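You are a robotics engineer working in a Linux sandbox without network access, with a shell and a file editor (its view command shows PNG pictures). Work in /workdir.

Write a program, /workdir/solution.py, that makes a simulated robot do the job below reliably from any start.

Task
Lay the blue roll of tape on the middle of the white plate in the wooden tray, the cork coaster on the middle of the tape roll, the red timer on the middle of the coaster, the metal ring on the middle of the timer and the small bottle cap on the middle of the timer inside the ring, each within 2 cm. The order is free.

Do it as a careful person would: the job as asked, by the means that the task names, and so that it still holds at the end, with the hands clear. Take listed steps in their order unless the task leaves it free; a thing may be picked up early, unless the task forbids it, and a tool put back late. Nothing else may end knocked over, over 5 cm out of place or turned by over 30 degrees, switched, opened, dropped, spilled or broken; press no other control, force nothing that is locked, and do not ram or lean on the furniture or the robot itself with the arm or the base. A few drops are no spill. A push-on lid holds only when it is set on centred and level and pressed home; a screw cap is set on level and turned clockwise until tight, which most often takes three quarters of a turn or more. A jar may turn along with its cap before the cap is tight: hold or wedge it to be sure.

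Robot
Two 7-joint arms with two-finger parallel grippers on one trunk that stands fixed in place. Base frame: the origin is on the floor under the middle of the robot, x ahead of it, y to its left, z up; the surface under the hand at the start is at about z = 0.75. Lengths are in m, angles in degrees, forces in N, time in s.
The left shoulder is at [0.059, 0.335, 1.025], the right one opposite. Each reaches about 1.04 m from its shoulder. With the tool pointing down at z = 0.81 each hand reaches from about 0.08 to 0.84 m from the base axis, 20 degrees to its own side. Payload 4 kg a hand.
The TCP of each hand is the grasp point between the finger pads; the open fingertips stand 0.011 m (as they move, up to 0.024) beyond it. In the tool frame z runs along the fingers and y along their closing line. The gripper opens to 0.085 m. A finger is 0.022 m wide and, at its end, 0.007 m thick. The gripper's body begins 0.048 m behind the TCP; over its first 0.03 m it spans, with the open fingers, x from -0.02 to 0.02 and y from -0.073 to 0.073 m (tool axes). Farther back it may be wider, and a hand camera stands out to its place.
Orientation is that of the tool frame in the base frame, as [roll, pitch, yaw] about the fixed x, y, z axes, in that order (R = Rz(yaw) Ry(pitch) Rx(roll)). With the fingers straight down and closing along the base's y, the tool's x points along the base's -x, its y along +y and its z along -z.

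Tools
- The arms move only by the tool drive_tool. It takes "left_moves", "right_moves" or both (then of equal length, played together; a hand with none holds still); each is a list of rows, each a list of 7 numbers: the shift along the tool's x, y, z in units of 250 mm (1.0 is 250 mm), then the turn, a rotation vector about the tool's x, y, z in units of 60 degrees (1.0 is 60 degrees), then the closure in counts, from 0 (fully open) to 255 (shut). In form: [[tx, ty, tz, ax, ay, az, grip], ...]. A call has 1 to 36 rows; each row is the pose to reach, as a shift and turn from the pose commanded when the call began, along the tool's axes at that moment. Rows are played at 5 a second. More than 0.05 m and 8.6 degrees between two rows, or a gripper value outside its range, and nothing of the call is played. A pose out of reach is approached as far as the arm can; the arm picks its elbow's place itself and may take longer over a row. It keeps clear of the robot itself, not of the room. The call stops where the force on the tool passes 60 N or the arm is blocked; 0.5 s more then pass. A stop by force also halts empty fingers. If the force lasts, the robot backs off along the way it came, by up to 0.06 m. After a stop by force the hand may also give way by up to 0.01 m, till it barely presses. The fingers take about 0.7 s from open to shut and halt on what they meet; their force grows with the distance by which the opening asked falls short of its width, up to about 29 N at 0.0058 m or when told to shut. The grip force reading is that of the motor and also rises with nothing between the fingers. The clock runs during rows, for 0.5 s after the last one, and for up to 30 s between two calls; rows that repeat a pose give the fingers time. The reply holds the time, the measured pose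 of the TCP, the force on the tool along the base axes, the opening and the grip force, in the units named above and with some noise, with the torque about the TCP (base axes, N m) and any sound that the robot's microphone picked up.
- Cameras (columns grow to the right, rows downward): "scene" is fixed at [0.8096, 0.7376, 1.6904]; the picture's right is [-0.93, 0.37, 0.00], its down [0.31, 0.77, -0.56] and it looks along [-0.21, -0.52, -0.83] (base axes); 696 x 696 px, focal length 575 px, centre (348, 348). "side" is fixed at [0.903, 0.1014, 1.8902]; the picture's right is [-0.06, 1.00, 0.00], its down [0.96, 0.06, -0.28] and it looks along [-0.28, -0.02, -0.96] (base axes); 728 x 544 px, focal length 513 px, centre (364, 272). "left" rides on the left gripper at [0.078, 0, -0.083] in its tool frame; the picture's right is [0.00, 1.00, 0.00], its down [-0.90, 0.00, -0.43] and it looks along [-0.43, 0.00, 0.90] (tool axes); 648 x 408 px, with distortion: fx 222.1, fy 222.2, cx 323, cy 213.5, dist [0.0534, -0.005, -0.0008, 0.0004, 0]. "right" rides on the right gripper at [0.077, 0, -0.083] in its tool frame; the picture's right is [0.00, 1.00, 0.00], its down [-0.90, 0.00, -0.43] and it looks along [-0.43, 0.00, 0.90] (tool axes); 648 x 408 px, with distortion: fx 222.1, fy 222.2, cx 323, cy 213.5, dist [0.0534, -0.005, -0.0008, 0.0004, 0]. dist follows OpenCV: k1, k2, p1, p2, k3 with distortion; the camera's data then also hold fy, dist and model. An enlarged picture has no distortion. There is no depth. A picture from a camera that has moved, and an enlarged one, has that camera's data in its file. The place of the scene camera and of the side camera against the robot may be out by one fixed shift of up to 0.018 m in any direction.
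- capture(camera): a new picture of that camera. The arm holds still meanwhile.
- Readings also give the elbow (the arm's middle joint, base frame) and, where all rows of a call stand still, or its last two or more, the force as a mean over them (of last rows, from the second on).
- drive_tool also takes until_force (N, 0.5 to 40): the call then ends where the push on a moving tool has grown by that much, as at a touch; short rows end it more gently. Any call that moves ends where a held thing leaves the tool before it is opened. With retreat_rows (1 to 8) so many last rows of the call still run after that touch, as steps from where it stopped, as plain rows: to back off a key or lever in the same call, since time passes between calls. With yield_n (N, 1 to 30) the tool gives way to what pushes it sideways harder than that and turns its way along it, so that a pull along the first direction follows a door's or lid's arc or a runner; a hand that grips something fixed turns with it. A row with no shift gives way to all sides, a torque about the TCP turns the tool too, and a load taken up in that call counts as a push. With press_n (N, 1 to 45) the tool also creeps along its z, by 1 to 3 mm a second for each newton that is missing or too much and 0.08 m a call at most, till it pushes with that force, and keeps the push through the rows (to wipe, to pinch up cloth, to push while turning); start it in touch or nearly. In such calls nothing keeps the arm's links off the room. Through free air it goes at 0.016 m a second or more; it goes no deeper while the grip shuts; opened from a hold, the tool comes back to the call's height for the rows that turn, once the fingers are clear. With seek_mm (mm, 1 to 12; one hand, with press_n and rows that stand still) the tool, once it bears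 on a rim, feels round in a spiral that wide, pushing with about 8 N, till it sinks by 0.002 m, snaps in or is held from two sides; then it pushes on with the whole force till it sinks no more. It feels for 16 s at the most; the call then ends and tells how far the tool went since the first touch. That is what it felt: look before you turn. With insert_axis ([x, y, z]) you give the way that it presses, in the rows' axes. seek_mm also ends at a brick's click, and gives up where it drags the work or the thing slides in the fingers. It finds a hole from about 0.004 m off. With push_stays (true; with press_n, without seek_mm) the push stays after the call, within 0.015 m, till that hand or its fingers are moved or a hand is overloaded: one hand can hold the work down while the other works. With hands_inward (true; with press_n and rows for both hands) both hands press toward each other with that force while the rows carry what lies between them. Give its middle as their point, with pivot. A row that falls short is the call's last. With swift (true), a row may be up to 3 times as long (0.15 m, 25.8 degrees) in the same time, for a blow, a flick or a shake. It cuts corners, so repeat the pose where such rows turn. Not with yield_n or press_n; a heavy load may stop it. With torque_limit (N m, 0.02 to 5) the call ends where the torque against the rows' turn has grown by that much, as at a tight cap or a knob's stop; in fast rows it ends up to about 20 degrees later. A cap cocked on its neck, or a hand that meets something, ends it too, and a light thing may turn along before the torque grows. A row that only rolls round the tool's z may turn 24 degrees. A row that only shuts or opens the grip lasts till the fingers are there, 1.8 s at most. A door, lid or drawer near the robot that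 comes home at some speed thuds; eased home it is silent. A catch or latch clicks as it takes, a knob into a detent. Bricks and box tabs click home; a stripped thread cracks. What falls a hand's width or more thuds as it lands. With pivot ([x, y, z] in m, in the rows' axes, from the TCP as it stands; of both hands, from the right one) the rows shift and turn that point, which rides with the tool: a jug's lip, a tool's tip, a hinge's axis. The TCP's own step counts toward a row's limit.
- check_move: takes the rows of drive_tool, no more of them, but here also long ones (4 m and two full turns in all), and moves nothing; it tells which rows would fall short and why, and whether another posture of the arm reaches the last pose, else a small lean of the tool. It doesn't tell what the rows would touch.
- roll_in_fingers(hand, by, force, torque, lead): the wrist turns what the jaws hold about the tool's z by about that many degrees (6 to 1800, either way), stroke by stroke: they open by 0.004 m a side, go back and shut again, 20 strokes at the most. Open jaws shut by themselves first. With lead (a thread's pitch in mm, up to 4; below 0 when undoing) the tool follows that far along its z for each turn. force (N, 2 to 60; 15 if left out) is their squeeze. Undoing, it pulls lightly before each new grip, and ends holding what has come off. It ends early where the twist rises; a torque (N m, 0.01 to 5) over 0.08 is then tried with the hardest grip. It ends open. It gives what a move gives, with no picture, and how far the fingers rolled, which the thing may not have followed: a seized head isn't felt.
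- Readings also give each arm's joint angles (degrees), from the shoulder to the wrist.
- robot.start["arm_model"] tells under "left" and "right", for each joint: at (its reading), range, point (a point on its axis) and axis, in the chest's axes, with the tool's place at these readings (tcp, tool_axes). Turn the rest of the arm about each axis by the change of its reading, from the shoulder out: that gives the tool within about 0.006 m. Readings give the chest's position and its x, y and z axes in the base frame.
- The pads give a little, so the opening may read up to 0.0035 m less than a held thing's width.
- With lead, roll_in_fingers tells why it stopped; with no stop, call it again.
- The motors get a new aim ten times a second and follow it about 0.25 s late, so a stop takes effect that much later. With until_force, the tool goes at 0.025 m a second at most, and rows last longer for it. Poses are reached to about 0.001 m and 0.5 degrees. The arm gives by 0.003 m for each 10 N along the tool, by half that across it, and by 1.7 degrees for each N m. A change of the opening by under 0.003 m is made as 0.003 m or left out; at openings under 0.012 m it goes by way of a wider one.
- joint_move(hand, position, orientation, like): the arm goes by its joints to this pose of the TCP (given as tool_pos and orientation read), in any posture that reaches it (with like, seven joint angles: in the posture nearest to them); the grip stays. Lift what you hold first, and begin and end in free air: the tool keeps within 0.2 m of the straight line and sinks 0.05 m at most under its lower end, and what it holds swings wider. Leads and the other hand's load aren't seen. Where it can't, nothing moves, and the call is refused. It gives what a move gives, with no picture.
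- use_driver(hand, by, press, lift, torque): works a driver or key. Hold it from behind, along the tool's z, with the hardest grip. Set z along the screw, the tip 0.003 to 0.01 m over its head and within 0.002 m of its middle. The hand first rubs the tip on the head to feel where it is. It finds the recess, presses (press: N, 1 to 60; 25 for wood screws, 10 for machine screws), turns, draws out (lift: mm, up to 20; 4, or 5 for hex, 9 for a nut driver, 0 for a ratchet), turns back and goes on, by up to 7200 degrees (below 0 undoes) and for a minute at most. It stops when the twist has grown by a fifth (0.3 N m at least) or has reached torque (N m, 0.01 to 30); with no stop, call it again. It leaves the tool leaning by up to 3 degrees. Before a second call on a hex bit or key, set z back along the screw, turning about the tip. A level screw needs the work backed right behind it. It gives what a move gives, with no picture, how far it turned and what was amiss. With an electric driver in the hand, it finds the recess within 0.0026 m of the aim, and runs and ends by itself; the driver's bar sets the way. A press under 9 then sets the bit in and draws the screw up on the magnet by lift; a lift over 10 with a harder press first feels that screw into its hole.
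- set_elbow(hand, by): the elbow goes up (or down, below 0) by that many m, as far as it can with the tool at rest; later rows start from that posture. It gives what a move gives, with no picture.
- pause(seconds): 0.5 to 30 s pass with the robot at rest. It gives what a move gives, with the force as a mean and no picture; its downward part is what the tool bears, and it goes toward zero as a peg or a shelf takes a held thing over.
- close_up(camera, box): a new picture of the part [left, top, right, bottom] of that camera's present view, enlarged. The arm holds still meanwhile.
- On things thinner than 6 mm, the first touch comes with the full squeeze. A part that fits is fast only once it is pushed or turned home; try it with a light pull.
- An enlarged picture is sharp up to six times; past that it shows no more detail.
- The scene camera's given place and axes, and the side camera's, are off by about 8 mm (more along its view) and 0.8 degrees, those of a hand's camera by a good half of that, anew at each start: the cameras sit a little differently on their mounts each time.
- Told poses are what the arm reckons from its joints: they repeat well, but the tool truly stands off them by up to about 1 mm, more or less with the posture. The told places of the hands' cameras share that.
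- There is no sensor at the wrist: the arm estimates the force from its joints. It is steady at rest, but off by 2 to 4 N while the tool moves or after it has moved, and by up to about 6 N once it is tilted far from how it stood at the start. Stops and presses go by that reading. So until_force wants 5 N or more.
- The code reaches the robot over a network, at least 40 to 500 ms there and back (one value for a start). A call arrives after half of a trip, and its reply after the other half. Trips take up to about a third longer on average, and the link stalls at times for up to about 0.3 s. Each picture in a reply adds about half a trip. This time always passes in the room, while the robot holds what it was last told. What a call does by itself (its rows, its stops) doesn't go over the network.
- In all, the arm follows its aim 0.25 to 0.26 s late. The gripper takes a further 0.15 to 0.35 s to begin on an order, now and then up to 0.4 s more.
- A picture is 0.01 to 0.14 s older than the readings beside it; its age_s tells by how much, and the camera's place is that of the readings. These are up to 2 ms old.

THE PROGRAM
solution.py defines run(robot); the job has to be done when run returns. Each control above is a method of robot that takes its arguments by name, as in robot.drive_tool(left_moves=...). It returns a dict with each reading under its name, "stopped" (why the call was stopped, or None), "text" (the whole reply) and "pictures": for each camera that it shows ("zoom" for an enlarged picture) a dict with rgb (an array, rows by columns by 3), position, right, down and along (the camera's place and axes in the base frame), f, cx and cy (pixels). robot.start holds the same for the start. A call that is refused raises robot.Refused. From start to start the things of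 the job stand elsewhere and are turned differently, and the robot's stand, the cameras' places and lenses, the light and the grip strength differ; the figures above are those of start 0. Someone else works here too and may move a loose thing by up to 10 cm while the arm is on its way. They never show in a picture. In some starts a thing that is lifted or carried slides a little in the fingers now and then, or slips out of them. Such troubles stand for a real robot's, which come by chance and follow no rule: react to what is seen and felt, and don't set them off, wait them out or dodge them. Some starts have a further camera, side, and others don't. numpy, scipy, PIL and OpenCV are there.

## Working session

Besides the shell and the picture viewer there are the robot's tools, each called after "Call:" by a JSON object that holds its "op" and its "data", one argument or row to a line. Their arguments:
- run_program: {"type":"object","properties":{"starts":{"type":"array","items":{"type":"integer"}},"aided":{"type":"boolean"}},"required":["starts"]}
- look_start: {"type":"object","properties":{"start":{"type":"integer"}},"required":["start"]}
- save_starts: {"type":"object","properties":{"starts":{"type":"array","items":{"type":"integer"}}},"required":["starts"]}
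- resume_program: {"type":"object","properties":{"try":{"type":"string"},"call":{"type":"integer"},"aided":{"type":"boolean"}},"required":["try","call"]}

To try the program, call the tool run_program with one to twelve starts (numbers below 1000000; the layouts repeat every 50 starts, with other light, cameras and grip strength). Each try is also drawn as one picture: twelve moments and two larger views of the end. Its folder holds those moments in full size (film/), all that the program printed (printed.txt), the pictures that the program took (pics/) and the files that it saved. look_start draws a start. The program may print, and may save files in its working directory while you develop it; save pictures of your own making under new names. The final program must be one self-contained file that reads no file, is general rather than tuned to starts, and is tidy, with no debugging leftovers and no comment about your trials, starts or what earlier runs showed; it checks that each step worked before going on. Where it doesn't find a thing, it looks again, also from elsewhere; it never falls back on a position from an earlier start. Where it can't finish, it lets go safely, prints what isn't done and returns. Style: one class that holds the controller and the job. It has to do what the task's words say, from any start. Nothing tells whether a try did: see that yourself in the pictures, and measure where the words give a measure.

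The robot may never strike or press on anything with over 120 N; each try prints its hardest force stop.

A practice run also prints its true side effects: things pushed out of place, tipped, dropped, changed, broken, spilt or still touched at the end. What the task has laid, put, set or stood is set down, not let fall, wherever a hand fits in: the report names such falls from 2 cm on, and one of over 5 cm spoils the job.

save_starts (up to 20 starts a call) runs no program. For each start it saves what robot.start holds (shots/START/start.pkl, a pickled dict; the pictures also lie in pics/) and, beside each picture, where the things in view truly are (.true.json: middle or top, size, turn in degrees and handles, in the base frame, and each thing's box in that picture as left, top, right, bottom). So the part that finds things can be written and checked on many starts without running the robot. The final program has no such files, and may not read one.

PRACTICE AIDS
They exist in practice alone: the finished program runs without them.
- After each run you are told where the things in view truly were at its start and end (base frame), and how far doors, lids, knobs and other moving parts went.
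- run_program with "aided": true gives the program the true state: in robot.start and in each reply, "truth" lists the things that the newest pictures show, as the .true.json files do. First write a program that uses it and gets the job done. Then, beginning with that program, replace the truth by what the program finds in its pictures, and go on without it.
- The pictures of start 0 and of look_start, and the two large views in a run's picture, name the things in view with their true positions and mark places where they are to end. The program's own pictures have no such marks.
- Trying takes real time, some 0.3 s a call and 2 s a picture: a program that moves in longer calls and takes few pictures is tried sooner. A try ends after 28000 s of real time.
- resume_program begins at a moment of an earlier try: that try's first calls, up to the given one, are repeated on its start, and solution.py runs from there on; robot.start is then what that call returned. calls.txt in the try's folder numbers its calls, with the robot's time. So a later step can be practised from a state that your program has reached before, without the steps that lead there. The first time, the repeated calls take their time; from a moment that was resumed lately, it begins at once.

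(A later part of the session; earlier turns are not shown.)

```bash
cd /workdir/dev; wc -l main.py; sed -n 1,420p main.py
```

```text
1282 main.py
"""Stacks the tape roll, coaster, timer, cap and ring on the middle of the plate in the tray.

Every thing is round, so it is found by matching its outline in the pictures of the hand
cameras, which are first calibrated on the plate. One hand carries the tape, timer, cap and
ring. The coaster is wider than a gripper opens, so both hands pinch it between the backs of
their fingers. The stack is looked over after every step, and what isn't right is done again.
A thing that has slipped is sought from several sides and stood on the table, however it fell.

A thing's place ("spot") is the middle of its underside, in the base frame.
"""
from collections import namedtuple
from contextlib import suppress
from itertools import chain, product

import cv2
import numpy as np
from scipy.optimize import least_squares
from scipy.spatial.transform import Rotation

UP = np.array([0.0, 0.0, 1.0])
TOLERANCE = 0.02
TABLE = 0.75
TABLE_MIDDLE = np.array([0.6, 0.0, TABLE])
TABLE_SPAN = np.array([0.4, 0.8])
TRAY_HALF, TRAY_WALL = np.array([0.155, 0.23]), 0.012
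TRAY_FLOOR, TRAY_RIM, TRAY_TOP = TABLE + 0.009, TABLE + 0.046, TABLE + 0.062
PLATE_FLOOR = 0.006

SIDES = {'left': 1, 'right': -1}
OPEN = 0.0853
WRIST = 0.3095                               # from the TCP back to the middle of the wrist
REACH = (0.29, 0.712)                        # from the shoulder to the middle of the wrist
CAMERA = np.array([0.078, 0.0, -0.083])      # in the tool frame
SIGHT = np.array([-0.259, 0.0, 0.966])       # a line of sight that passes clear of the fingers
READY_JOINTS = np.array([-28, 15, 0, 90, 0, 75, 0])
EASY_JOINTS = np.array([[-95, 0, -80, 0, -90, 0, -130], [95, 126, 80, 145, 90, 117, 130]])
TRAVEL_HEIGHT, LOOK_HEIGHT = TABLE + 0.2, TABLE + 0.17
HOVER = 0.1

# outline: (radius, height) of the level circles whose hull shows in the thing's tint, the main one first.
# depth: how far inward from that circle the tint must hold.
# slack: how far off the middle of its support the thing may lie before it is laid again.
Thing = namedtuple('Thing', 'radius height tint outline depth support slack')
THINGS = {
    'plate': Thing(0.100, 0.020, 'pale', [(0.100, 0.020)], 0.025, None, None),
    'tape': Thing(0.056, 0.025, 'blue', [(0.056, 0.025), (0.056, 0.0)], 0.009, 'plate', 0.009),
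    'coaster': Thing(0.050, 0.006, 'tan', [(0.050, 0.006), (0.050, 0.003)], 0.022, 'tape', 0.009),
    'timer': Thing(0.031, 0.0625, 'red', [(0.0305, 0.048), (0.0275, 0.057), (0.02, 0.0625)], 0.01, 'coaster', 0.01),
    'cap': Thing(0.016, 0.013, 'blue', [(0.0155, 0.012), (0.0155, 0.005)], 0.01, 'timer', 0.005),
    'ring': Thing(0.023, 0.028, 'rim', [(0.021, 0.028)], 0.003, 'timer', 0.009),
}
ORDER = list(THINGS)

# How a thing looks from any side. edges: (radius, height, 1 if on the outer wall, which way the end
# there faces) of the circles that show as edges, the outer wall's ends first; core: circles in the tint.
Look = namedtuple('Look', 'edges tint core')
LOOKS = {
    'tape': Look([(0.056, 0, 1, -1), (0.056, 0.025, 1, 1), (0.04, 0, 0, -1), (0.04, 0.025, 0, 1)],
                 'blue', [(0.048, 0), (0.048, 0.025)]),
    'timer': Look([(0.03, 0, 1, -1), (0.031, 0.048, 1, 1), (0.031, 0.034, 1, 0)], 'red', [(0.022, 0.057)]),
    'cap': Look([(0.016, 0, 1, -1), (0.016, 0.013, 1, 1)], 'blue', [(0.01, 0.0065)]),
    'ring': Look([(0.0225, 0, 1, -1), (0.0225, 0.028, 1, 1)], 'shine', [(0.0215, 0), (0.0215, 0.014), (0.0215, 0.028)]),
}

# width: between the pads; opening: on the way in and out; tip: the fingertips' height over the
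# thing's underside; aside: of the TCP from the thing's axis; lean: the one liked best. The small
# things are held leaning, which puts the camera straight over them.
Jaws = namedtuple('Jaws', 'width opening tip aside lean')
JAWS = {
    'tape': Jaws(0.018, 0.040, 0.004, 0.047, 10),
    'coaster': Jaws(OPEN, OPEN, 0.0008, 0.0996, 15),
    'timer': Jaws(0.062, OPEN, 0.010, 0.0, 10),
    'cap': Jaws(0.032, 0.056, 0.002, 0.0, 30),
    'ring': Jaws(0.046, 0.070, 0.005, 0.0, 30),
}
SPREAD, PINCH = 0.01, -0.004                 # of each hand from the coaster's edge
SLIDE_OPENING = 0.02

# hands: to which side of the thing each hand stands; pick, place: headings in degrees.
Grip = namedtuple('Grip', 'name hands width lean pick place')
# A grip on a thing that lies any way. way: along which the hand comes in; landing: the hand's lean
# and the TCP's offset from the thing's spot, at heading 0, for setting it down.
Clasp = namedtuple('Clasp', 'name hands width opening pose way landing')


class Setback(Exception):
    """A step didn't work out; the job goes on from what is seen next."""


# ---------------------------------------------------------------- geometry

def rays(count):
    angles = np.arange(count) * 2 * np.pi / count
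    return np.column_stack([np.cos(angles), np.sin(angles), np.zeros(count)])


def unit(vectors):
    return vectors / np.linalg.norm(vectors, axis=-1, keepdims=True)


def apart(a, b):
    """The level distance between two places."""
    return np.linalg.norm((a - b)[..., :2], axis=-1)


def at_height(spot, z):
    return np.array([spot[0], spot[1], z])


def stance(heading, lean):
    """Tool axes with the fingers down, leaning ahead along the heading, and the camera in front."""
    return Rotation.from_euler('yz', [-lean, heading], degrees=True).as_matrix() * [1, -1, -1]


def heading_of(axes):
    return np.degrees(np.arctan2(axes[0, 1], -axes[1, 1]))


def fingertip(width):
    """How far the fingertips stand beyond the TCP at this opening."""
    return np.interp(width, [0.0184, 0.0354, 0.0452, 0.0653, OPEN], [0.024, 0.0227, 0.0213, 0.0174, 0.0106])


def loft(front, back):
    """Points that fill the solid between two rectangles, each given as (x range, y range, z)."""
    ends = [list(product(np.linspace(*xs, 4), np.linspace(*ys, 4), [z])) for xs, ys, z in (front, back)]
    return np.vstack(np.linspace(*ends, 5))


def gripper_parts(width):
    """The convex parts of the fingers and the palm, in the tool frame."""
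    tip, half = fingertip(width), width / 2
    pad = loft(((-0.011, 0.011), (half, half + 0.007), tip), ((-0.012, 0.012), (half, half + 0.012), tip - 0.036))
    link = loft(((-0.015, 0.015), (half, half + 0.016), tip - 0.038),
                ((-0.02, 0.02), (0.008, 0.056 + 0.2 * width), -0.066))
    palm = loft(((-0.026, 0.026), (-0.03, 0.03), -0.056), ((-0.04, 0.04), (-0.04, 0.04), -0.085))
    return [pad, link, pad * [1, -1, 1], link * [1, -1, 1], palm]


def hand_points(width):
    """Points that fill the whole hand, in the tool frame."""
    boxes = [((-0.02, 0.02), (-0.073, 0.073), -0.048, -0.078), ((0.064, 0.1), (-0.014, 0.014), -0.076, -0.11),
             ((-0.065, -0.04), (-0.02, 0.02), -0.068, -0.12), ((-0.046, 0.046), (-0.046, 0.046), -0.09, -0.16)]
    return np.vstack(gripper_parts(width) + [loft((xs, ys, a), (xs, ys, b)) for xs, ys, a, b in boxes])


def solid(thing, spot):
    """Points around the thing standing at spot."""
    return np.vstack([spot + (thing.radius + 0.002) * rays(16) + z * UP for z in np.linspace(0, thing.height, 5)])


def stack_level(name):
    """The height of the thing's underside on the stack."""
    support = THINGS[name].support
    return TRAY_FLOOR + PLATE_FLOOR if support == 'plate' else stack_level(support) + THINGS[support].height


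def half_height(thing, axis):
    """How far the thing reaches below or above its middle when its axis points that way."""
    return thing.radius * np.hypot(axis[0], axis[1]) + thing.height / 2 * abs(axis[2])


def hold(grip, spot, heading, gap=SPREAD):
    """The pose of each hand for a thing at spot. The gap counts only where two hands pinch it."""
    jaws, axes, ahead = JAWS[grip.name], stance(heading, grip.lean), stance(heading, 0)[:, 0]
    if len(grip.hands) == 2:
        behind, aside = np.interp(grip.lean, [0, 15], [0.011, 0.003]), jaws.aside + gap
    else:
        behind, aside = np.interp(grip.lean, [0, 40], [0.011, 0.003]), jaws.aside
    lowest_corner = spot - behind * ahead + jaws.tip * UP
    middle = lowest_corner + axes @ [0.011, 0, -fingertip(jaws.width)]
    return {hand: (middle - side * aside * axes[:, 1], axes) for hand, side in grip.hands.items()}


def closing_lines(name, middle, axis):
    """Where the pads can meet a thing that lies any way: the point, the closing line and the width."""
    jaws, across = JAWS[name], Rotation.align_vectors([axis], [UP])[0].apply(rays(24))
    sides = (1, -1) if jaws.aside else (0,)
    lines = [(middle + side * jaws.aside * line, line, jaws.width) for line in across for side in sides]
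    if not jaws.aside:
        lines += [(middle, line, THINGS[name].height) for line in (axis, -axis)]
    return [entry for entry in lines if abs(entry[1][2]) < 0.65]


def margin(body):
    """The room that points of the hand need, which grows from the fingertips back."""
    return 0.001 + 0.08 * (body[:, 2].max() - body[:, 2])


def lean_cost(lean):
    return ((lean - 13) / 42) ** 4


def best_landing(name, middle, axis, body):
    """How to set down a thing whose middle and axis are given in the tool frame: a cost and the landing.

    It has to end upright or settle so by itself; failing that, it is laid on its side for another go.
    """
    thing, options = THINGS[name], [(np.inf, None)]
    safe = 0.65 * np.degrees(np.arctan2(thing.radius, thing.height / 2))
    for lean in range(-40, 61, 5):
        axes = stance(0, lean)
        upward = axes[2] @ axis
        tilt = np.degrees(np.arccos(np.clip(upward if name == 'timer' else abs(upward), -1, 1)))
        offset = half_height(thing, axes @ axis) * UP - axes @ middle
        if (offset[2] + body @ axes[2] > margin(body)).all():
            if tilt < safe or abs(tilt - 90) < 8:
                options.append(((3 * (tilt / safe) ** 1.5 if tilt < safe else 9) + lean_cost(lean), (lean, offset)))
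    return min(options, key=lambda option: option[0])


def course(start, end, arch):
    """The poses of the hands as a function of the share of the way; two hands turn about their middle."""
    middles = [np.mean([poses[hand][0] for hand in end], axis=0) for poses in (start, end)]

    def poses_at(share):
        poses = {}
        for hand in end:
            (p0, axes0), (p1, axes1) = start[hand], end[hand]
            turn = Rotation.from_matrix(axes0.T @ axes1).as_rotvec()
            axes = axes0 @ Rotation.from_rotvec(share * turn).as_matrix()
            offset = (1 - share) * (p0 - middles[0]) @ axes0 + share * (p1 - middles[1]) @ axes1
            middle = (1 - share) * middles[0] + share * middles[1] + 4 * share * (1 - share) * arch * UP
            poses[hand] = middle + axes @ offset, axes
        return poses
    return poses_at


def difference(pose, other):
    """The shift (m) and the turn (degrees) from one pose to another, along the first one's axes."""
    return (other[0] - pose[0]) @ pose[1], Rotation.from_matrix(pose[1].T @ other[1]).as_rotvec(degrees=True)


# ---------------------------------------------------------------- vision

# Colour measures, scaled so that a thing lies above 1 and stands out from its ground by 1 or more.
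TINTS = {
    'blue': lambda r, g, b: (b - r) / (r + g + b + 30) / 0.15,
    'red': lambda r, g, b: ((r - g) / (r + g + b + 30) - 0.12) / 0.12,
    'tan': lambda r, g, b: np.log1p(np.maximum(np.minimum(r, 1.45 * g) - 0.75 * b, 0) / 25) / 0.5,
    'pale': lambda r, g, b: np.log1p(b / 20) / 0.5,
    'rim': lambda r, g, b: np.log1p(np.minimum(np.minimum(r, g), b) / 10) / 0.2,
    'shine': lambda r, g, b: (4 * np.minimum(np.minimum(r, g), b) - 2 * np.maximum(r, b)) / g.mean() - 1.2,
}


def project(view, points):
    """The pixel columns and rows of points in the base frame; those beside or behind the camera fall off the picture."""
    local = (points - view['position']) @ view['axes']
    depth = np.maximum(local[..., 2], 0.4 * np.sqrt(local[..., 0] ** 2 + local[..., 1] ** 2) + 1e-6)
    x, y = local[..., 0] / depth, local[..., 1] / depth
    k1, k2, p1, p2, k3 = view.get('dist', np.zeros(5))
    r2 = x * x + y * y
    gain = 1 + r2 * (k1 + r2 * (k2 + r2 * k3))
    x, y = x * gain + 2 * p1 * x * y + p2 * (r2 + 2 * x * x), y * gain + p1 * (r2 + 2 * y * y) + 2 * p2 * x * y
    return view['cx'] - 0.5 + view['f'] * x, view['cy'] - 0.5 + view.get('fy', view['f']) * y


def silhouette(view, points):
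    """Which pixels the convex solid around these points covers."""
    corners = cv2.convexHull(np.column_stack(project(view, points)).astype(np.int32))
    return cv2.fillConvexPoly(np.zeros(view['rgb'].shape[:2], np.uint8), corners, 1) > 0


def tinted(view, tint, z):
    """The view with an image of the tint, blanked where the view's known solids hide the height z."""
    image = TINTS[tint](*cv2.split(cv2.GaussianBlur(view['rgb'].astype(np.float32), (0, 0), 0.6)))
    for part in view['hidden']:
        over = part[part[:, 2] > z - 0.005]
        if len(over):
            image[silhouette(view, over)] = np.nan
    return dict(view, image=image)


def sample(view, points):
    """What a tinted view shows at a 2-D array of points; NaN where they are hidden or out of view."""
    columns, rows = project(view, points)
    return cv2.remap(view['image'], columns.astype(np.float32), rows.astype(np.float32),
                     cv2.INTER_LINEAR, borderValue=np.nan)


def level_grid(centre, counts, step):
    xs, ys = (np.arange(-count, count + 1) * step for count in counts)
    return centre + np.stack(np.broadcast_arrays(xs[:, None], ys, 0), axis=-1)


def scan(view, thing, centre, span):
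    """The best match of the thing's outline within span of centre, at that level: its score and spot."""
    view = tinted(view, thing.tint, centre[2] + thing.outline[0][1])
    step, band = (0.001, 0.003) if thing.tint == 'rim' else (0.002, max(0.004, thing.radius ** 2))
    counts, pad = (np.ones(2) * span / step).astype(int), int((thing.radius + band) / step) + 2
    grid = level_grid(centre, counts + pad, step)
    layers = [(radius, sample(view, grid + height * UP)) for radius, height in thing.outline]

    def along(ray, offset):
        shifts = [(pad + np.round(ray * (radius + offset) / step).astype(int), layer) for radius, layer in layers]
        return [layer[i:i + 2 * counts[0] + 1, j:j + 2 * counts[1] + 1] for (i, j, _), layer in shifts]

    total = seen = 0
    for ray in rays(24):
        inside, outside = along(ray, -band)[0], np.min(along(ray, band), axis=0)
        if thing.tint == 'rim':
            rim = along(ray, 0)[0]
            contrast = (np.clip(rim - inside, -1, 1) + np.clip(rim - outside, -0.3, 1)) / 2
        else:
            contrast = np.clip(np.minimum(inside, along(ray, -thing.depth)[0]) - np.maximum(outside, 0), 0, 1)
        total, seen = total + np.nan_to_num(contrast), seen + np.isfinite(contrast)
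    score = cv2.GaussianBlur(total / np.maximum(seen, 14), (0, 0), 0.7)
    best = np.unravel_index(score.argmax(), score.shape)
    return score[best], grid[pad:, pad:][best]


def trace(view, thing, spot, reach):
    """Seeks the thing's edge across the outline that it would have at spot.

    Gives, for each ray in view, the expected point, the ray, how far out the edge lies and whether it is clear.
    """
    ways, step = rays(90), 0.0003
    radii, heights = np.array(thing.outline).T
    sight = spot - view['position']
    outermost = np.argmax(((ways @ sight)[:, None] + radii) / -(sight[2] + heights), axis=1)
    expected = spot + ways * radii[outermost, None] + UP * heights[outermost, None]
    lag = int(max(1.5 * np.linalg.norm(sight) / view['f'], 0.0012) / step)
    offsets = np.arange(-int(reach / step) - lag, int(reach / step) + lag + 1) * step
    profile = sample(view, expected[:, None] + ways[:, None] * offsets[:, None])
    seen = np.isfinite(profile).all(axis=1)
    inner, middle, outer = profile[seen, :-2 * lag], profile[seen, lag:-lag], profile[seen, 2 * lag:]
    response = middle - (inner + outer) / 2 if thing.tint == 'rim' else (inner - outer) * (inner > 0)
    strength = response.max(axis=1)
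    weight = np.maximum(response - 0.7 * strength[:, None], 1e-9)
    weight *= np.abs(np.arange(weight.shape[1]) - response.argmax(axis=1)[:, None]) <= lag
    return expected[seen], ways[seen], weight @ offsets[lag:-lag] / weight.sum(axis=1), strength > 0.4


def fit(view, thing, spot):
    """Fits the outline to the edge near spot.

    Gives the better spot, the share of the outline that fits, the error in its radius and the edge's points.
    """
    view = tinted(view, thing.tint, spot[2] + thing.outline[0][1])
    spot, grown = spot.copy(), 0.0
    for reach in (0.006, 0.004, 0.002):
        sized = thing._replace(outline=[(radius + grown, height) for radius, height in thing.outline])
        points, ways, offsets, clear = trace(view, sized, spot, reach)
        slopes, change = ways + UP, np.zeros(3)
        for limit in np.linspace(1.5 * reach, reach / 2, 6):
            weight = clear * np.maximum(1 - ((offsets - slopes @ change) / limit) ** 2, 0) ** 2
            change = np.linalg.solve(slopes.T * weight @ slopes + np.diag([0.1, 0.1, 5]), slopes.T * weight @ offsets)
        spot[:2] += change[:2]
        grown += change[2]
    good = weight > 0
    return spot, good.sum() / max(len(good), 45), grown, (points + ways * offsets[:, None])[good]


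def edge_field(view, lines):
    """An image of a tinted view's edges: along each, a unit vector at twice the angle across it.

    With lines, thin pale lines count as well.
    """
    shade = cv2.GaussianBlur(np.log(view['rgb'].astype(np.float32) + 12), (0, 0), 0.7)
    field = ((cv2.Sobel(shade, -1, 1, 0) + 1j * cv2.Sobel(shade, -1, 0, 1)) ** 2).sum(axis=2)
    field /= cv2.dilate(np.abs(field), np.ones((5, 5))) + 0.06
    if lines:
        xx, yy, xy = (cv2.Sobel(shade.min(axis=2), -1, *order) for order in ((2, 0), (0, 2), (1, 1)))
        bend = yy - xx - 2j * xy
        field = 0.63 * (field + bend / (np.abs(bend) + 1e-6) * np.clip(-2 * (xx + yy) - 0.2, 0, 1))
    return np.dstack([field.real, field.imag]) + 0 * view['image'][..., None]


def likeness(view, field, name, middles, axes):
    """For many guesses at how a thing lies: how well its edges match the view's, and how well its tint does."""
    thing, look, ways = THINGS[name], LOOKS[name], rays(16)
    sight = unit(view['position'] - middles)
    side = unit(np.cross(axes, sight))
    frames = np.stack([np.cross(side, axes), side, axes], axis=1)
    spots = (middles - thing.height / 2 * axes)[:, None]
    facing = frames @ sight[..., None]

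    radius, height = look.edges[1][:2]
    flanks = np.array([(0, y, z) for y in (-radius, radius) for z in np.array([1, 3, 5]) * height / 6])
    points = spots + np.vstack([r * ways + h * UP for r, h, _, _ in look.edges] + [flanks]) @ frames
    steps = np.vstack([r * np.cross(UP, ways) * np.pi / 8 for r, *_ in look.edges] + [[height / 3 * UP] * 6]) @ frames
    shown = [np.maximum(wall * facing[:, 0] * ways[:, 0], end * facing[:, 2]) > 0 for _, _, wall, end in look.edges]
    across, down = np.subtract(project(view, points + 0.1 * steps), project(view, points))
    weight = np.hypot(across, down) * np.hstack(shown + [np.ones((len(middles), 6))])
    angle, seen = 2 * np.arctan2(down, across), sample(dict(view, image=field), points)
    match = -weight * (seen[..., 0] * np.cos(angle) + seen[..., 1] * np.sin(angle))
    edges = np.nansum(match, axis=1) / np.maximum((weight * np.isfinite(match)).sum(axis=1), 0.7 * weight.sum(axis=1))

    core = spots + np.vstack([r * rays(12) + h * UP for r, h in look.core]) @ frames
    topmost = np.exp(4 * (core[..., 2] - spots[..., 2]) / thing.radius)
    return edges, np.average(np.nan_to_num(np.clip(sample(view, core), 0, 1)), axis=1, weights=topmost)


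def seek(views, name, near, span, possible):
    """The best match in tinted views of a thing that lies any way within span of near: its score, its middle and its axis.

    Breeds guesses from the best ones so far, with ever less scatter and on ever sharper edges.
    """
    fields, chance = [edge_field(view, name == 'ring') for view in views], np.random.default_rng(0)
    middles = near + chance.uniform(-1, 1, (int(max(np.prod(span) / 6e-9, 40000)), 3)) * span
    axes = unit(chance.normal(size=middles.shape))
    chosen = np.r_[0, np.flatnonzero(possible(name, middles, axes))[:150000]]
    middles, axes = middles[chosen], axes[chosen]
    for scatter, kept in zip(np.geomspace(0.005, 0.0004, 12), np.geomspace(len(middles) / 60 + 20, 20, 12).astype(int)):
        blur = max(scatter / 0.002, 0.5)
        softened = [(dict(view, image=cv2.dilate(np.nan_to_num(view['image']), None, iterations=round(blur + 0.1))),
                     cv2.GaussianBlur(field, (0, 0), blur) * float(np.hypot(1, blur))) for view, field in zip(views, fields)]
        edges, tint = np.hstack([
            np.mean([likeness(*images, name, middles[k:k + 4000], axes[k:k + 4000]) for images in softened], axis=0)
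            for k in range(0, len(middles), 4000)])
        scores = (edges + 0.2) * np.minimum(2.5 * tint, 1) * possible(name, middles, axes) - 0.2
        parents = np.tile(np.argsort(-scores)[:kept], 10)
        shifts, turns = chance.normal(size=(2, len(parents), 3)) * scatter * (np.arange(len(parents)) >= kept)[:, None]
        middles, axes = middles[parents] + shifts, unit(axes[parents] + turns / THINGS[name].radius)
    return scores.max(), middles[0], axes[0]


def fit_tray(view, plate):
    """The middle and the axes of the tray around the plate."""
```

```bash
cd /workdir/dev; sed -n 420,860p main.py
```

```text
    """The middle and the axes of the tray around the plate."""
    edges = [(side * TRAY_HALF[k] * np.eye(3)[k] + along * TRAY_HALF[1 - k] * np.eye(3)[1 - k], side * np.eye(3)[k])
             for k, side, along in product((0, 1), (-1, 1), np.linspace(-0.9, 0.9, 10))]
    points, outward = np.array(edges).transpose(1, 0, 2)
    view, middle, yaw = tinted(view, 'tan', TRAY_RIM), at_height(plate, TRAY_RIM), 0
    for count, step, turns in ((7, 0.018, np.arange(-90, 90, 6)), (5, 0.003, np.arange(-5, 6))):
        middles, matches = level_grid(middle, (count, count), step).reshape(-1, 1, 3), []
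        for turn in yaw + turns:
            axes = Rotation.from_euler('z', turn, degrees=True).as_matrix()
            inside, outside = (middles + (points + sign * (step + 0.002) * outward) @ axes.T for sign in (-1, 1))
            ground = np.minimum(sample(view, outside), sample(view, outside - (TRAY_RIM - TABLE) * UP))
            score = np.nansum(np.clip(sample(view, inside) - ground, 0, 1), axis=1)
            matches.append((score.max(), turn, middles[score.argmax(), 0]))
        _, yaw, middle = max(matches, key=lambda match: match[0])
    return middle, Rotation.from_euler('z', yaw, degrees=True).as_matrix()


def fit_mount(sightings, plate):
    """How a camera sits off its told place (shift and turn, in its own axes), from views of the plate's rim.

    Gives that, the plate's spot and how far the rim's points are left off on average.
    """
    radius, height = THINGS['plate'].outline[0]
    likely = np.array([0.004, 0.004, 0.008, 0.008, 0.008, 0.008])

    def residuals(x):
        parts = [x[:6] / likely]
        for view, points in sightings:
            sights = (points - view['position']) @ view['axes']
            eye, axes = mounted(view, x[:6])
            ways = sights @ axes.T
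            rim = eye + ways * ((plate[2] + height - eye[2]) / ways[:, 2:])
            parts.append((apart(rim[:, :2], x[6:]) - radius) / 0.002)
        return np.concatenate(parts)

    result = least_squares(residuals, np.r_[np.zeros(6), plate[:2]], x_scale=0.005)
    return result.x[:6], at_height(result.x[6:], plate[2]), 0.002 * np.abs(result.fun[6:]).mean()


def mounted(view, mount):
    """The place and the axes of a camera that sits off the view's by mount."""
    return view['position'] + view['axes'] @ mount[:3], view['axes'] @ Rotation.from_rotvec(mount[3:]).as_matrix()


def is_bare(view, spot, radius):
    """Whether the table around spot is in view and shows nothing lying on it."""
    count = int(radius / 0.004)
    patch = sample(tinted(view, 'pale', TABLE), level_grid(spot, (count, count), 0.004))
    return bool(np.abs(patch - cv2.GaussianBlur(patch, (0, 0), 3)).max() < 0.5)


# ---------------------------------------------------------------- the robot and the job

class Stacker:
    def __init__(self, robot):
        self.robot = robot
        self.reading = dict(robot.start)
        self.aim = {hand: self.pose(hand) for hand in SIDES}
        self.opening = dict.fromkeys(SIDES, OPEN)
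        self.mount = {hand: np.zeros(6) for hand in SIDES}
        self.shoulder = {hand: np.add(robot.start['chest position'], robot.start['arm_model'][hand]['point'][1])
                         for hand in SIDES}
        self.busy = set()           # the hands that are away from their rest
        self.held = None            # the grip on the thing that is being carried
        self.at = {}                # where the things were last seen
        self.lost = {}              # where the missing ones were last known to be
        self.stack = ['plate']      # what lies on the stack, from the bottom up
        self.cap_inside = False     # whether the cap was seen inside the ring
        self.tray = None            # its middle and its axes
        self.tray_in_doubt = False
        self.ground = []            # points known to be on the table
        self.tried = []             # the grips tried so far, each with the spot where it was tried

    # ------------------------------------------------------------ moving

    def pose(self, hand):
        angles = self.reading[hand + '_orientation']
        return np.array(self.reading[hand + '_tool_pos']), Rotation.from_euler('xyz', angles, degrees=True).as_matrix()

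    def rows(self, path):
        """The arguments of drive_tool that lead through a list of poses."""
        moves = {}
        for hand in path[0]:
            closure = int(round(np.clip((OPEN - self.opening[hand]) * 3000, 0, 255)))
            steps = [difference(self.aim[hand], poses[hand]) for poses in path]
            moves[hand + '_moves'] = [[*map(float, shift / 0.25), *map(float, turn / 60), closure] for shift, turn in steps]
        return moves

    def stretch(self, poses):
        """By how much the worst of these poses is too far from its shoulder or too near to it."""
        spans = [np.linalg.norm(p - WRIST * axes[:, 2] - self.shoulder[hand]) for hand, (p, axes) in poses.items()]
        return max(max(spans) - REACH[1], REACH[0] - min(spans))

    def move(self, poses, step=0.04, until_force=None):
        """Goes to the poses at up to step a row. With until_force, tells whether a touch ended the move."""
        for arch in (0, 0.05, 0.1, 0.2, 0):
            way = course(self.aim, poses, arch)
            marks = [way(share) for share in np.linspace(0, 1, 9)]
            if until_force or max(map(self.stretch, marks[1:-1])) < 0.01:
                break
        legs = [difference(a[hand], b[hand]) for a, b in zip(marks, marks[1:]) for hand in poses]
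        count = len(marks) * max(max(np.linalg.norm(shift) / step, np.linalg.norm(turn) / 8) for shift, turn in legs)
        shares = np.linspace(0, 1, min(int(count * (1 if until_force else 1.4)) + 2, 36))
        if not until_force:
            shares = shares * shares * (3 - 2 * shares)
        guard = {'until_force': until_force} if until_force else {}
        self.reading.update(self.robot.drive_tool(**self.rows([*map(way, shares[1:]), poses]), **guard))

        errors = [difference(poses[hand], self.pose(hand)) for hand in poses]
        short = any(np.linalg.norm(shift) > 0.007 or np.linalg.norm(turn) > 2.5 for shift, turn in errors)
        stopped = self.reading['stopped']
        if not stopped and not short:
            self.aim.update(course(poses, {hand: self.pose(hand) for hand in poses}, 0)(0.4))
            return False
        self.aim.update({hand: self.pose(hand) for hand in poses})
        if stopped and until_force and 'left the tool' not in stopped:
            return True
        raise Setback(stopped or 'a pose was out of reach')

    def can_follow(self, route):
        return not any(key.endswith('fall short') for key in self.robot.check_move(**self.rows(route)))

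    def shift(self, hands, by, **options):
        return self.move({hand: (self.aim[hand][0] + by, self.aim[hand][1]) for hand in hands}, **options)

    def set_jaws(self, hand, opening):
        self.opening[hand] = opening
        self.reading.update(self.robot.drive_tool(**self.rows([{hand: self.aim[hand]}] * 3)))

    def rise(self, hands):
        """Takes the hands straight up, over everything on the table and the stack."""
        missing = TRAVEL_HEIGHT - min(self.aim[hand][0][2] for hand in hands)
        if missing > 0.01:
            self.shift(hands, missing * UP, step=0.03)

    def travel(self, poses, opening=OPEN):
        """Takes empty hands to the poses by a safe way, with the other hand at rest."""
        self.rest([hand for hand in self.busy if hand not in poses or self.is_wound(hand)])
        self.busy.update(poses)
        self.rise(poses)
        self.opening.update(dict.fromkeys(poses, opening))
        above = {hand: (at_height(p, max(p[2], TRAVEL_HEIGHT)), axes) for hand, (p, axes) in poses.items()}
        self.move(above)
        if any(p[2] < TRAVEL_HEIGHT for p, _ in poses.values()):
            self.move(poses, step=0.03)

    def rest_spot(self, hand):
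        return np.array([0.4, 0.52 * SIDES[hand], TABLE + 0.28])

    def rest(self, hands):
        """Takes the hands out of the way and leaves the arms in the ready posture."""
        hands = list(hands)
        if hands:
            with suppress(Setback):
                self.rise(hands)
                self.move({hand: (self.rest_spot(hand), stance(0, 0)) for hand in hands})
        for hand in hands:
            ready = np.abs(self.reading[hand + '_joint angles'] - READY_JOINTS).max() < 40
            if not (ready and apart(self.aim[hand][0], self.rest_spot(hand)) < 0.02 or self.unwind(hand)):
                raise Setback(f'the {hand} arm cannot get out of the way')
            self.busy.discard(hand)

    def is_wound(self, hand):
        """Whether the arm is in a posture from which its joints may soon run into their limits."""
        joints = self.reading[hand + '_joint angles']
        return (np.clip(joints, *EASY_JOINTS) != joints).any()

    def unwind(self, hand):
        """Brings the arm to rest by its joints, in the posture that the job is done from; tells whether it could."""
        try:
            self.reading.update(self.robot.joint_move(hand=hand, position=self.rest_spot(hand).tolist(),
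                                                      orientation=[180, 0, 0], like=READY_JOINTS.tolist()))
        except self.robot.Refused:
            return False
        self.aim[hand] = self.pose(hand)
        return True

    def bearing(self, hand, spot):
        x, y, _ = spot - self.shoulder[hand]
        return np.degrees(np.arctan2(y, x))

    # ------------------------------------------------------------ looking

    def view(self, camera):
        """A new picture; that of a hand's camera is corrected for its mount and knows where the gripper is."""
        self.reading.update(self.robot.capture(camera=camera))
        view = dict(self.reading['pictures'][camera], hidden=[])
        view['axes'] = np.column_stack([view['right'], view['down'], view['along']])
        if camera in SIDES:
            position, axes = self.pose(camera)
            view['position'], view['axes'] = mounted(view, self.mount[camera])
            view['hidden'] = [position + part @ axes.T for part in gripper_parts(self.reading[camera + '_grip_width'])]
        return view

    def look_at(self, spot, distance, hand=None, turn=0, aside=0):
        """A picture of spot from that far off and that far aside, turned as nearly as asked as a hand can get."""
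        hands = [hand] if hand else sorted(SIDES, key=lambda h: apart(spot, self.shoulder[h]) - 0.15 * (h in self.busy))
        leans = sorted(range(-20, 65, 5), key=lambda lean: abs(lean - (25 if aside else 15)))
        for hand, share, lean in product(hands, (1, 0.5, 0), leans):
            axes = stance(self.bearing(hand, spot) + share * turn, lean)
            position = spot - axes @ (CAMERA + distance * SIGHT + [0, share * aside, 0])
            low, high = (at_height(position, max(position[2], z)) for z in (LOOK_HEIGHT, TRAVEL_HEIGHT))
            if max(self.stretch({hand: (p, axes)}) for p in (low, high)) < -0.01:
                self.travel({hand: (low, axes)})
                return self.view(hand)
        raise Setback('a place cannot be looked at')

    def measure(self, view, name, near, span, sure=0.45):
        """Where the view shows the thing within span of near, at that level; None if it doesn't."""
        thing = THINGS[name]
        score, spot = scan(view, thing, near, span)
        spot, share, grown, _ = fit(view, thing, spot)
        pixel = np.linalg.norm(spot - view['position']) / view['f']
        return spot if min(score, share) > sure and abs(grown) < 0.001 + 0.06 * thing.radius + pixel else None

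    def floor(self, points):
        """The height of the table, the tray's floor or the plate under points."""
        outward, plate = apart(points, self.at['plate']), THINGS['plate']
        on_plate = TRAY_FLOOR + np.interp(outward, [0.058, plate.radius], [PLATE_FLOOR, plate.height])
        return np.where(outward < plate.radius, on_plate, np.where(self.beyond_tray(points) < 0, TRAY_FLOOR, TABLE))

    def level(self, name, spot):
        """The height at which the thing would lie at spot, off the stack."""
        return TRAY_FLOOR if name == 'plate' else float(self.floor(spot + THINGS[name].radius / 2 * rays(8)).max())

    def without_others(self, view, name):
        """The view with the other things, but for the plate, among its known solids."""
        others = [solid(THINGS[other], spot) for other, spot in self.at.items() if other not in (name, 'plate')]
        return dict(view, hidden=view['hidden'] + others)

    def spy(self, view, name):
        """Where the view shows a thing that lies flat: at its last place, or anywhere nearby."""
        if name in self.at and (spot := self.measure(view, name, self.at[name], 0.012, sure=0.55)) is not None:
            return spot
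        view = self.without_others(view, name)
        low = np.maximum(view['position'][:2] - 0.35, TABLE_MIDDLE[:2] - TABLE_SPAN)
        high = np.minimum(view['position'][:2] + 0.35, TABLE_MIDDLE[:2] + TABLE_SPAN)
        score, spot = scan(view, THINGS[name], at_height((low + high) / 2, TABLE + 0.005), (high - low) / 2)
        if score < 0.5:
            return None
        return self.measure(view, name, at_height(spot, self.level(name, spot)), 0.025, sure=0.7)

    def can_rest(self, name, middles, axes):
        """Which of these guesses at how the thing lies leave it on something known, and inside nothing."""
        thing = THINGS[name]
        rising = axes * np.sign(axes[:, 2:])
        lowest = middles - thing.height / 2 * rising - thing.radius * unit(UP - rising * rising[:, 2:] + 1e-9)
        over = lowest[:, 2] - self.floor(lowest)
        walls, *things = self.distances(middles, name, TRAY_FLOOR + PLATE_FLOOR)
        gap = np.min([np.ones(len(middles)), *things], axis=0)
        free = (over > -0.004) & (gap > min(thing.radius, thing.height / 2) - 0.005)
        borne = (over < 0.015) | (np.minimum(gap, walls) < np.hypot(thing.radius, thing.height / 2) + 0.01)
        return free & borne & (np.abs(middles - TABLE_MIDDLE)[:, :2] < TABLE_SPAN).all(axis=1)

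    def seeking(self, view, name, z):
        """The view tinted for a thing at the height z. The ring is told by its shine, but on the plate by lacking it."""
        view = tinted(self.without_others(view, name), LOOKS[name].tint, z)
        if name == 'ring':
            white = silhouette(view, solid(THINGS['plate'], self.at['plate']))
            view['image'][white] = 1 - view['image'][white]
        return view

    def sight(self, name, near, spans=(0.2, 0.02)):
        """The middle and the axis of a thing that lies any way around near; None if it isn't there.

        The axis of a thing that lies flat on the table or the tray's floor is UP itself.
        """
        thing = THINGS[name]
        for span in spans:
            distance, rise = 0.24 + span / 2, min(span, 0.065)
            near = at_height(near, np.clip(near[2], TABLE + rise, TABLE + 0.13 - rise))
            views = [self.seeking(self.look_at(at_height(near, TABLE + 0.04), distance, aside=aside), name, near[2])
                     for aside in (-0.42 * distance, 0.42 * distance, 0)]
            score, near, axis = seek(views, name, near, np.array([span, span, rise]), self.can_rest)
            if score < (0.36 if span == spans[-1] else 0.27):
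                return None
        if np.ptp(self.floor(near + 0.6 * thing.radius * rays(12))) == 0:
            flat = self.measure(views[-1], name, at_height(near, self.level(name, near)), 0.012, sure=0.7)
            if flat is not None and abs(near[2] + half_height(thing, axis) - flat[2] - thing.height) < 0.016:
                return flat + thing.height / 2 * UP, UP
        return near, axis if name == 'timer' or axis[2] > 0 else -axis

    def lose(self, name, near):
        """Forgets where the thing is, but for a place to begin the search."""
        self.at.pop(name, None)
        self.lost[name] = near
        self.stack = [layer for layer in self.stack if layer != name]

    def note(self, view, names):
        for name in names:
            spot = self.spy(view, name)
            if spot is not None:
                self.at[name] = spot

    def leads(self, names):
        """Places worth a look: where a fixed camera seems to show a missing thing, then the whole table."""
        for camera in [camera for camera in ('side', 'scene') if camera in self.robot.start['pictures']]:
            self.rest(self.busy)
            view = self.view(camera)
            matches = [(name, *scan(view, THINGS[name], TABLE_MIDDLE, TABLE_SPAN)) for name in names if name not in self.at]
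            for name, score, spot in sorted(matches, key=lambda match: -match[2][1]):
                if score > 0.3 and name not in self.at:
                    yield spot
        spots = [np.array([x, y, TABLE]) for y, x in product((0.5, 0.17, -0.17, -0.5), (0.42, 0.75))]
        yield from sorted(spots, key=lambda spot: apart(spot, self.lost.get(names[0], TABLE_MIDDLE)))

    def search(self, names):
        """Looks around till the things are found."""
        for spot in self.leads(names):
            self.note(self.look_at(spot, 0.38), [name for name in names if name not in self.at])
            if all(name in self.at for name in names):
                return

    def calibrate(self, hand):
        """Works out how the hand's camera sits, from views of the plate at several distances and headings."""
        for _ in range(3):
            self.mount[hand], sightings = np.zeros(6), []
            for distance, turn in ((0.42, 0), (0.24, -45), (0.24, 45), (0.42, 45)):
                view = self.look_at(self.at['plate'], distance, hand, turn * SIDES[hand])
                spot = self.measure(view, 'plate', self.at['plate'], 0.12)
                if spot is not None:
                    sightings.append((view, fit(view, THINGS['plate'], spot)[3]))
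            if len(sightings) >= 3:
                self.mount[hand], self.at['plate'], error = fit_mount(sightings, self.at['plate'])
                if error < 0.0008:
                    return
        raise Setback(f'the {hand} camera could not be calibrated')

    def survey(self):
        hindered = [hand for hand in SIDES if not self.unwind(hand)]
        self.busy = {hand for hand in hindered if not self.unwind(hand)}
        self.search(['plate'])
        if 'plate' not in self.at:
            raise Setback('the plate was not found')
        for hand in SIDES:
            self.calibrate(hand)
        self.tray = fit_tray(self.view('right'), self.at['plate'])
        self.search(ORDER[1:])
        middle, axes = self.tray
        self.ground = [middle + axes[:, :2] @ (TRAY_HALF * corner) for corner in product((-1, 1), repeat=2)]
        for name, spot in self.at.items():
            self.ground.extend(spot + THINGS[name].radius * rays(12))

    def seat(self, name):
        """The middle of the top of what the thing is to lie on."""
        return at_height(self.at[THINGS[name].support], stack_level(name))

    def shift_stack(self, by):
        for name in self.stack:
            self.at[name] = self.at[name] + by
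        self.tray_in_doubt = True

    def inspect(self):
        """Looks at the stack and brings up to date what lies on it, from its top down."""
        view = self.look_at(self.at[self.stack[-1]] + (THINGS[self.stack[-1]].height + 0.02) * UP, 0.22)
        plate = self.measure(view, 'plate', self.at['plate'], 0.12)
        if plate is not None and apart(plate, self.at['plate']) > 0.006:
            self.shift_stack(plate - self.at['plate'])
        for name in ORDER[len(self.stack):][:1]:
            elsewhere = name in self.at and apart(self.at[name], self.seat(name)) > 0.03
            span = 0.02 if name == 'tape' else 0.9 * THINGS[THINGS[name].support].radius
            if not elsewhere and (spot := self.measure(view, name, self.seat(name), span, sure=0.7)) is not None:
                self.at[name] = spot
                self.stack.append(name)
        for name in self.stack[:0:-1]:
            spot = self.measure(view, name, self.seat(name), THINGS[THINGS[name].support].radius)
            if spot is not None:
                self.at[name] = spot
                break
            self.lose(name, self.at[name])
        if 'ring' in self.stack:
            cap = self.measure(view, 'cap', self.at['cap'], 0.012)
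            self.cap_inside = cap is not None and apart(cap, self.at['ring']) < 0.006
        if self.tray_in_doubt:
            self.tray = fit_tray(self.look_at(self.at['plate'], 0.42), self.at['plate'])
            self.tray_in_doubt = False

    def lies_well(self, name, slack=None):
        if name == 'plate':
            return True
        centred = apart(self.at[name], self.seat(name)) < (slack or THINGS[name].slack)
        return centred and (name != 'ring' or self.cap_inside)

    # ------------------------------------------------------------ planning

    def beyond_tray(self, points):
        """How far points lie outside the tray's outer edge, below 0 inside it."""
        middle, axes = self.tray
        over = np.abs(((points - middle) @ axes)[..., :2]) - TRAY_HALF
        return np.linalg.norm(np.maximum(over, 0), axis=-1) + np.minimum(over.max(axis=-1), 0)

    def distances(self, points, name, floor):
        """How far points, lowered from above, are from the tray's walls and from each thing that rises over floor."""
        across = np.abs((points - self.tray[0]) @ self.tray[1][:, 0])
        solids = [(np.abs(self.beyond_tray(points) + TRAY_WALL / 2) - TRAY_WALL / 2,
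                   np.interp(across, [0.08, TRAY_HALF[0] - TRAY_WALL], [TRAY_TOP, TRAY_RIM]))]
        for other, spot in self.at.items():
            thing = THINGS[other]
            if other != name and spot[2] + thing.height > floor + 0.002 and (other != 'plate' or floor <= TRAY_FLOOR):
                solids.append((apart(points, spot) - thing.radius, spot[2] + thing.height))
        return [np.hypot(np.maximum(beside, 0), np.maximum(points[:, 2] - top, 0)) for beside, top in solids]

    def clearance(self, points, name, floor):
        return np.min(self.distances(points, name, floor), axis=0)

    def room(self, poses, body, name, floor):
        """The least clearance of hands in these poses."""
        return self.clearance(np.vstack([p + body @ axes.T for p, axes in poses]), name, floor).min()

    def strain(self, poses):
        """By how much these poses, or those at travel height over them, are out of reach."""
        raised = {hand: (at_height(p, max(p[2], TRAVEL_HEIGHT)), axes) for hand, (p, axes) in poses.items()}
        return max(self.stretch(poses), self.stretch(raised) - 0.005)

    def headings(self, grip, spot, body):
        """The headings with which the hands can work at spot, each after its cost, the cheapest first."""
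        straight = np.mean([self.bearing(hand, spot) for hand in grip.hands])
        options = []
        for turn in range(-60, 61, 10) if len(grip.hands) == 2 else range(-120, 121, 15):
            poses = hold(grip, spot, straight + turn)
            if (strain := self.strain(poses)) < 0 and (room := self.room(poses.values(), body, grip.name, spot[2])) > 0.005:
                cost = (turn * len(grip.hands) / 60) ** 2 + max(0.025 - room, 0) / 0.005 + max(strain + 0.03, 0) / 0.02
                options.append((cost, straight + turn))
        return sorted(options)

    def tried_at(self, spot, name, kind):
        return [old for old, place in self.tried if old.name == name and isinstance(old, kind) and apart(place, spot) < 0.01]

    def plan(self, name, start, goal):
        """The best grip for taking the thing from start to goal; None if there is none."""
        jaws = JAWS[name]
        body = hand_points(jaws.opening)
        if name == 'coaster':
            choices = [SIDES]
        else:
            choices = [{hand: side} for hand in SIDES for side in ((1, -1) if jaws.aside else (0,))]
        tried = self.tried_at(start, name, Grip)
        options = []
        for hands, lean in product(choices, range(0, 41, 5)):
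            grip = Grip(name, hands, jaws.width, lean, 0, 0)
            picks = self.headings(grip, start, body)
```

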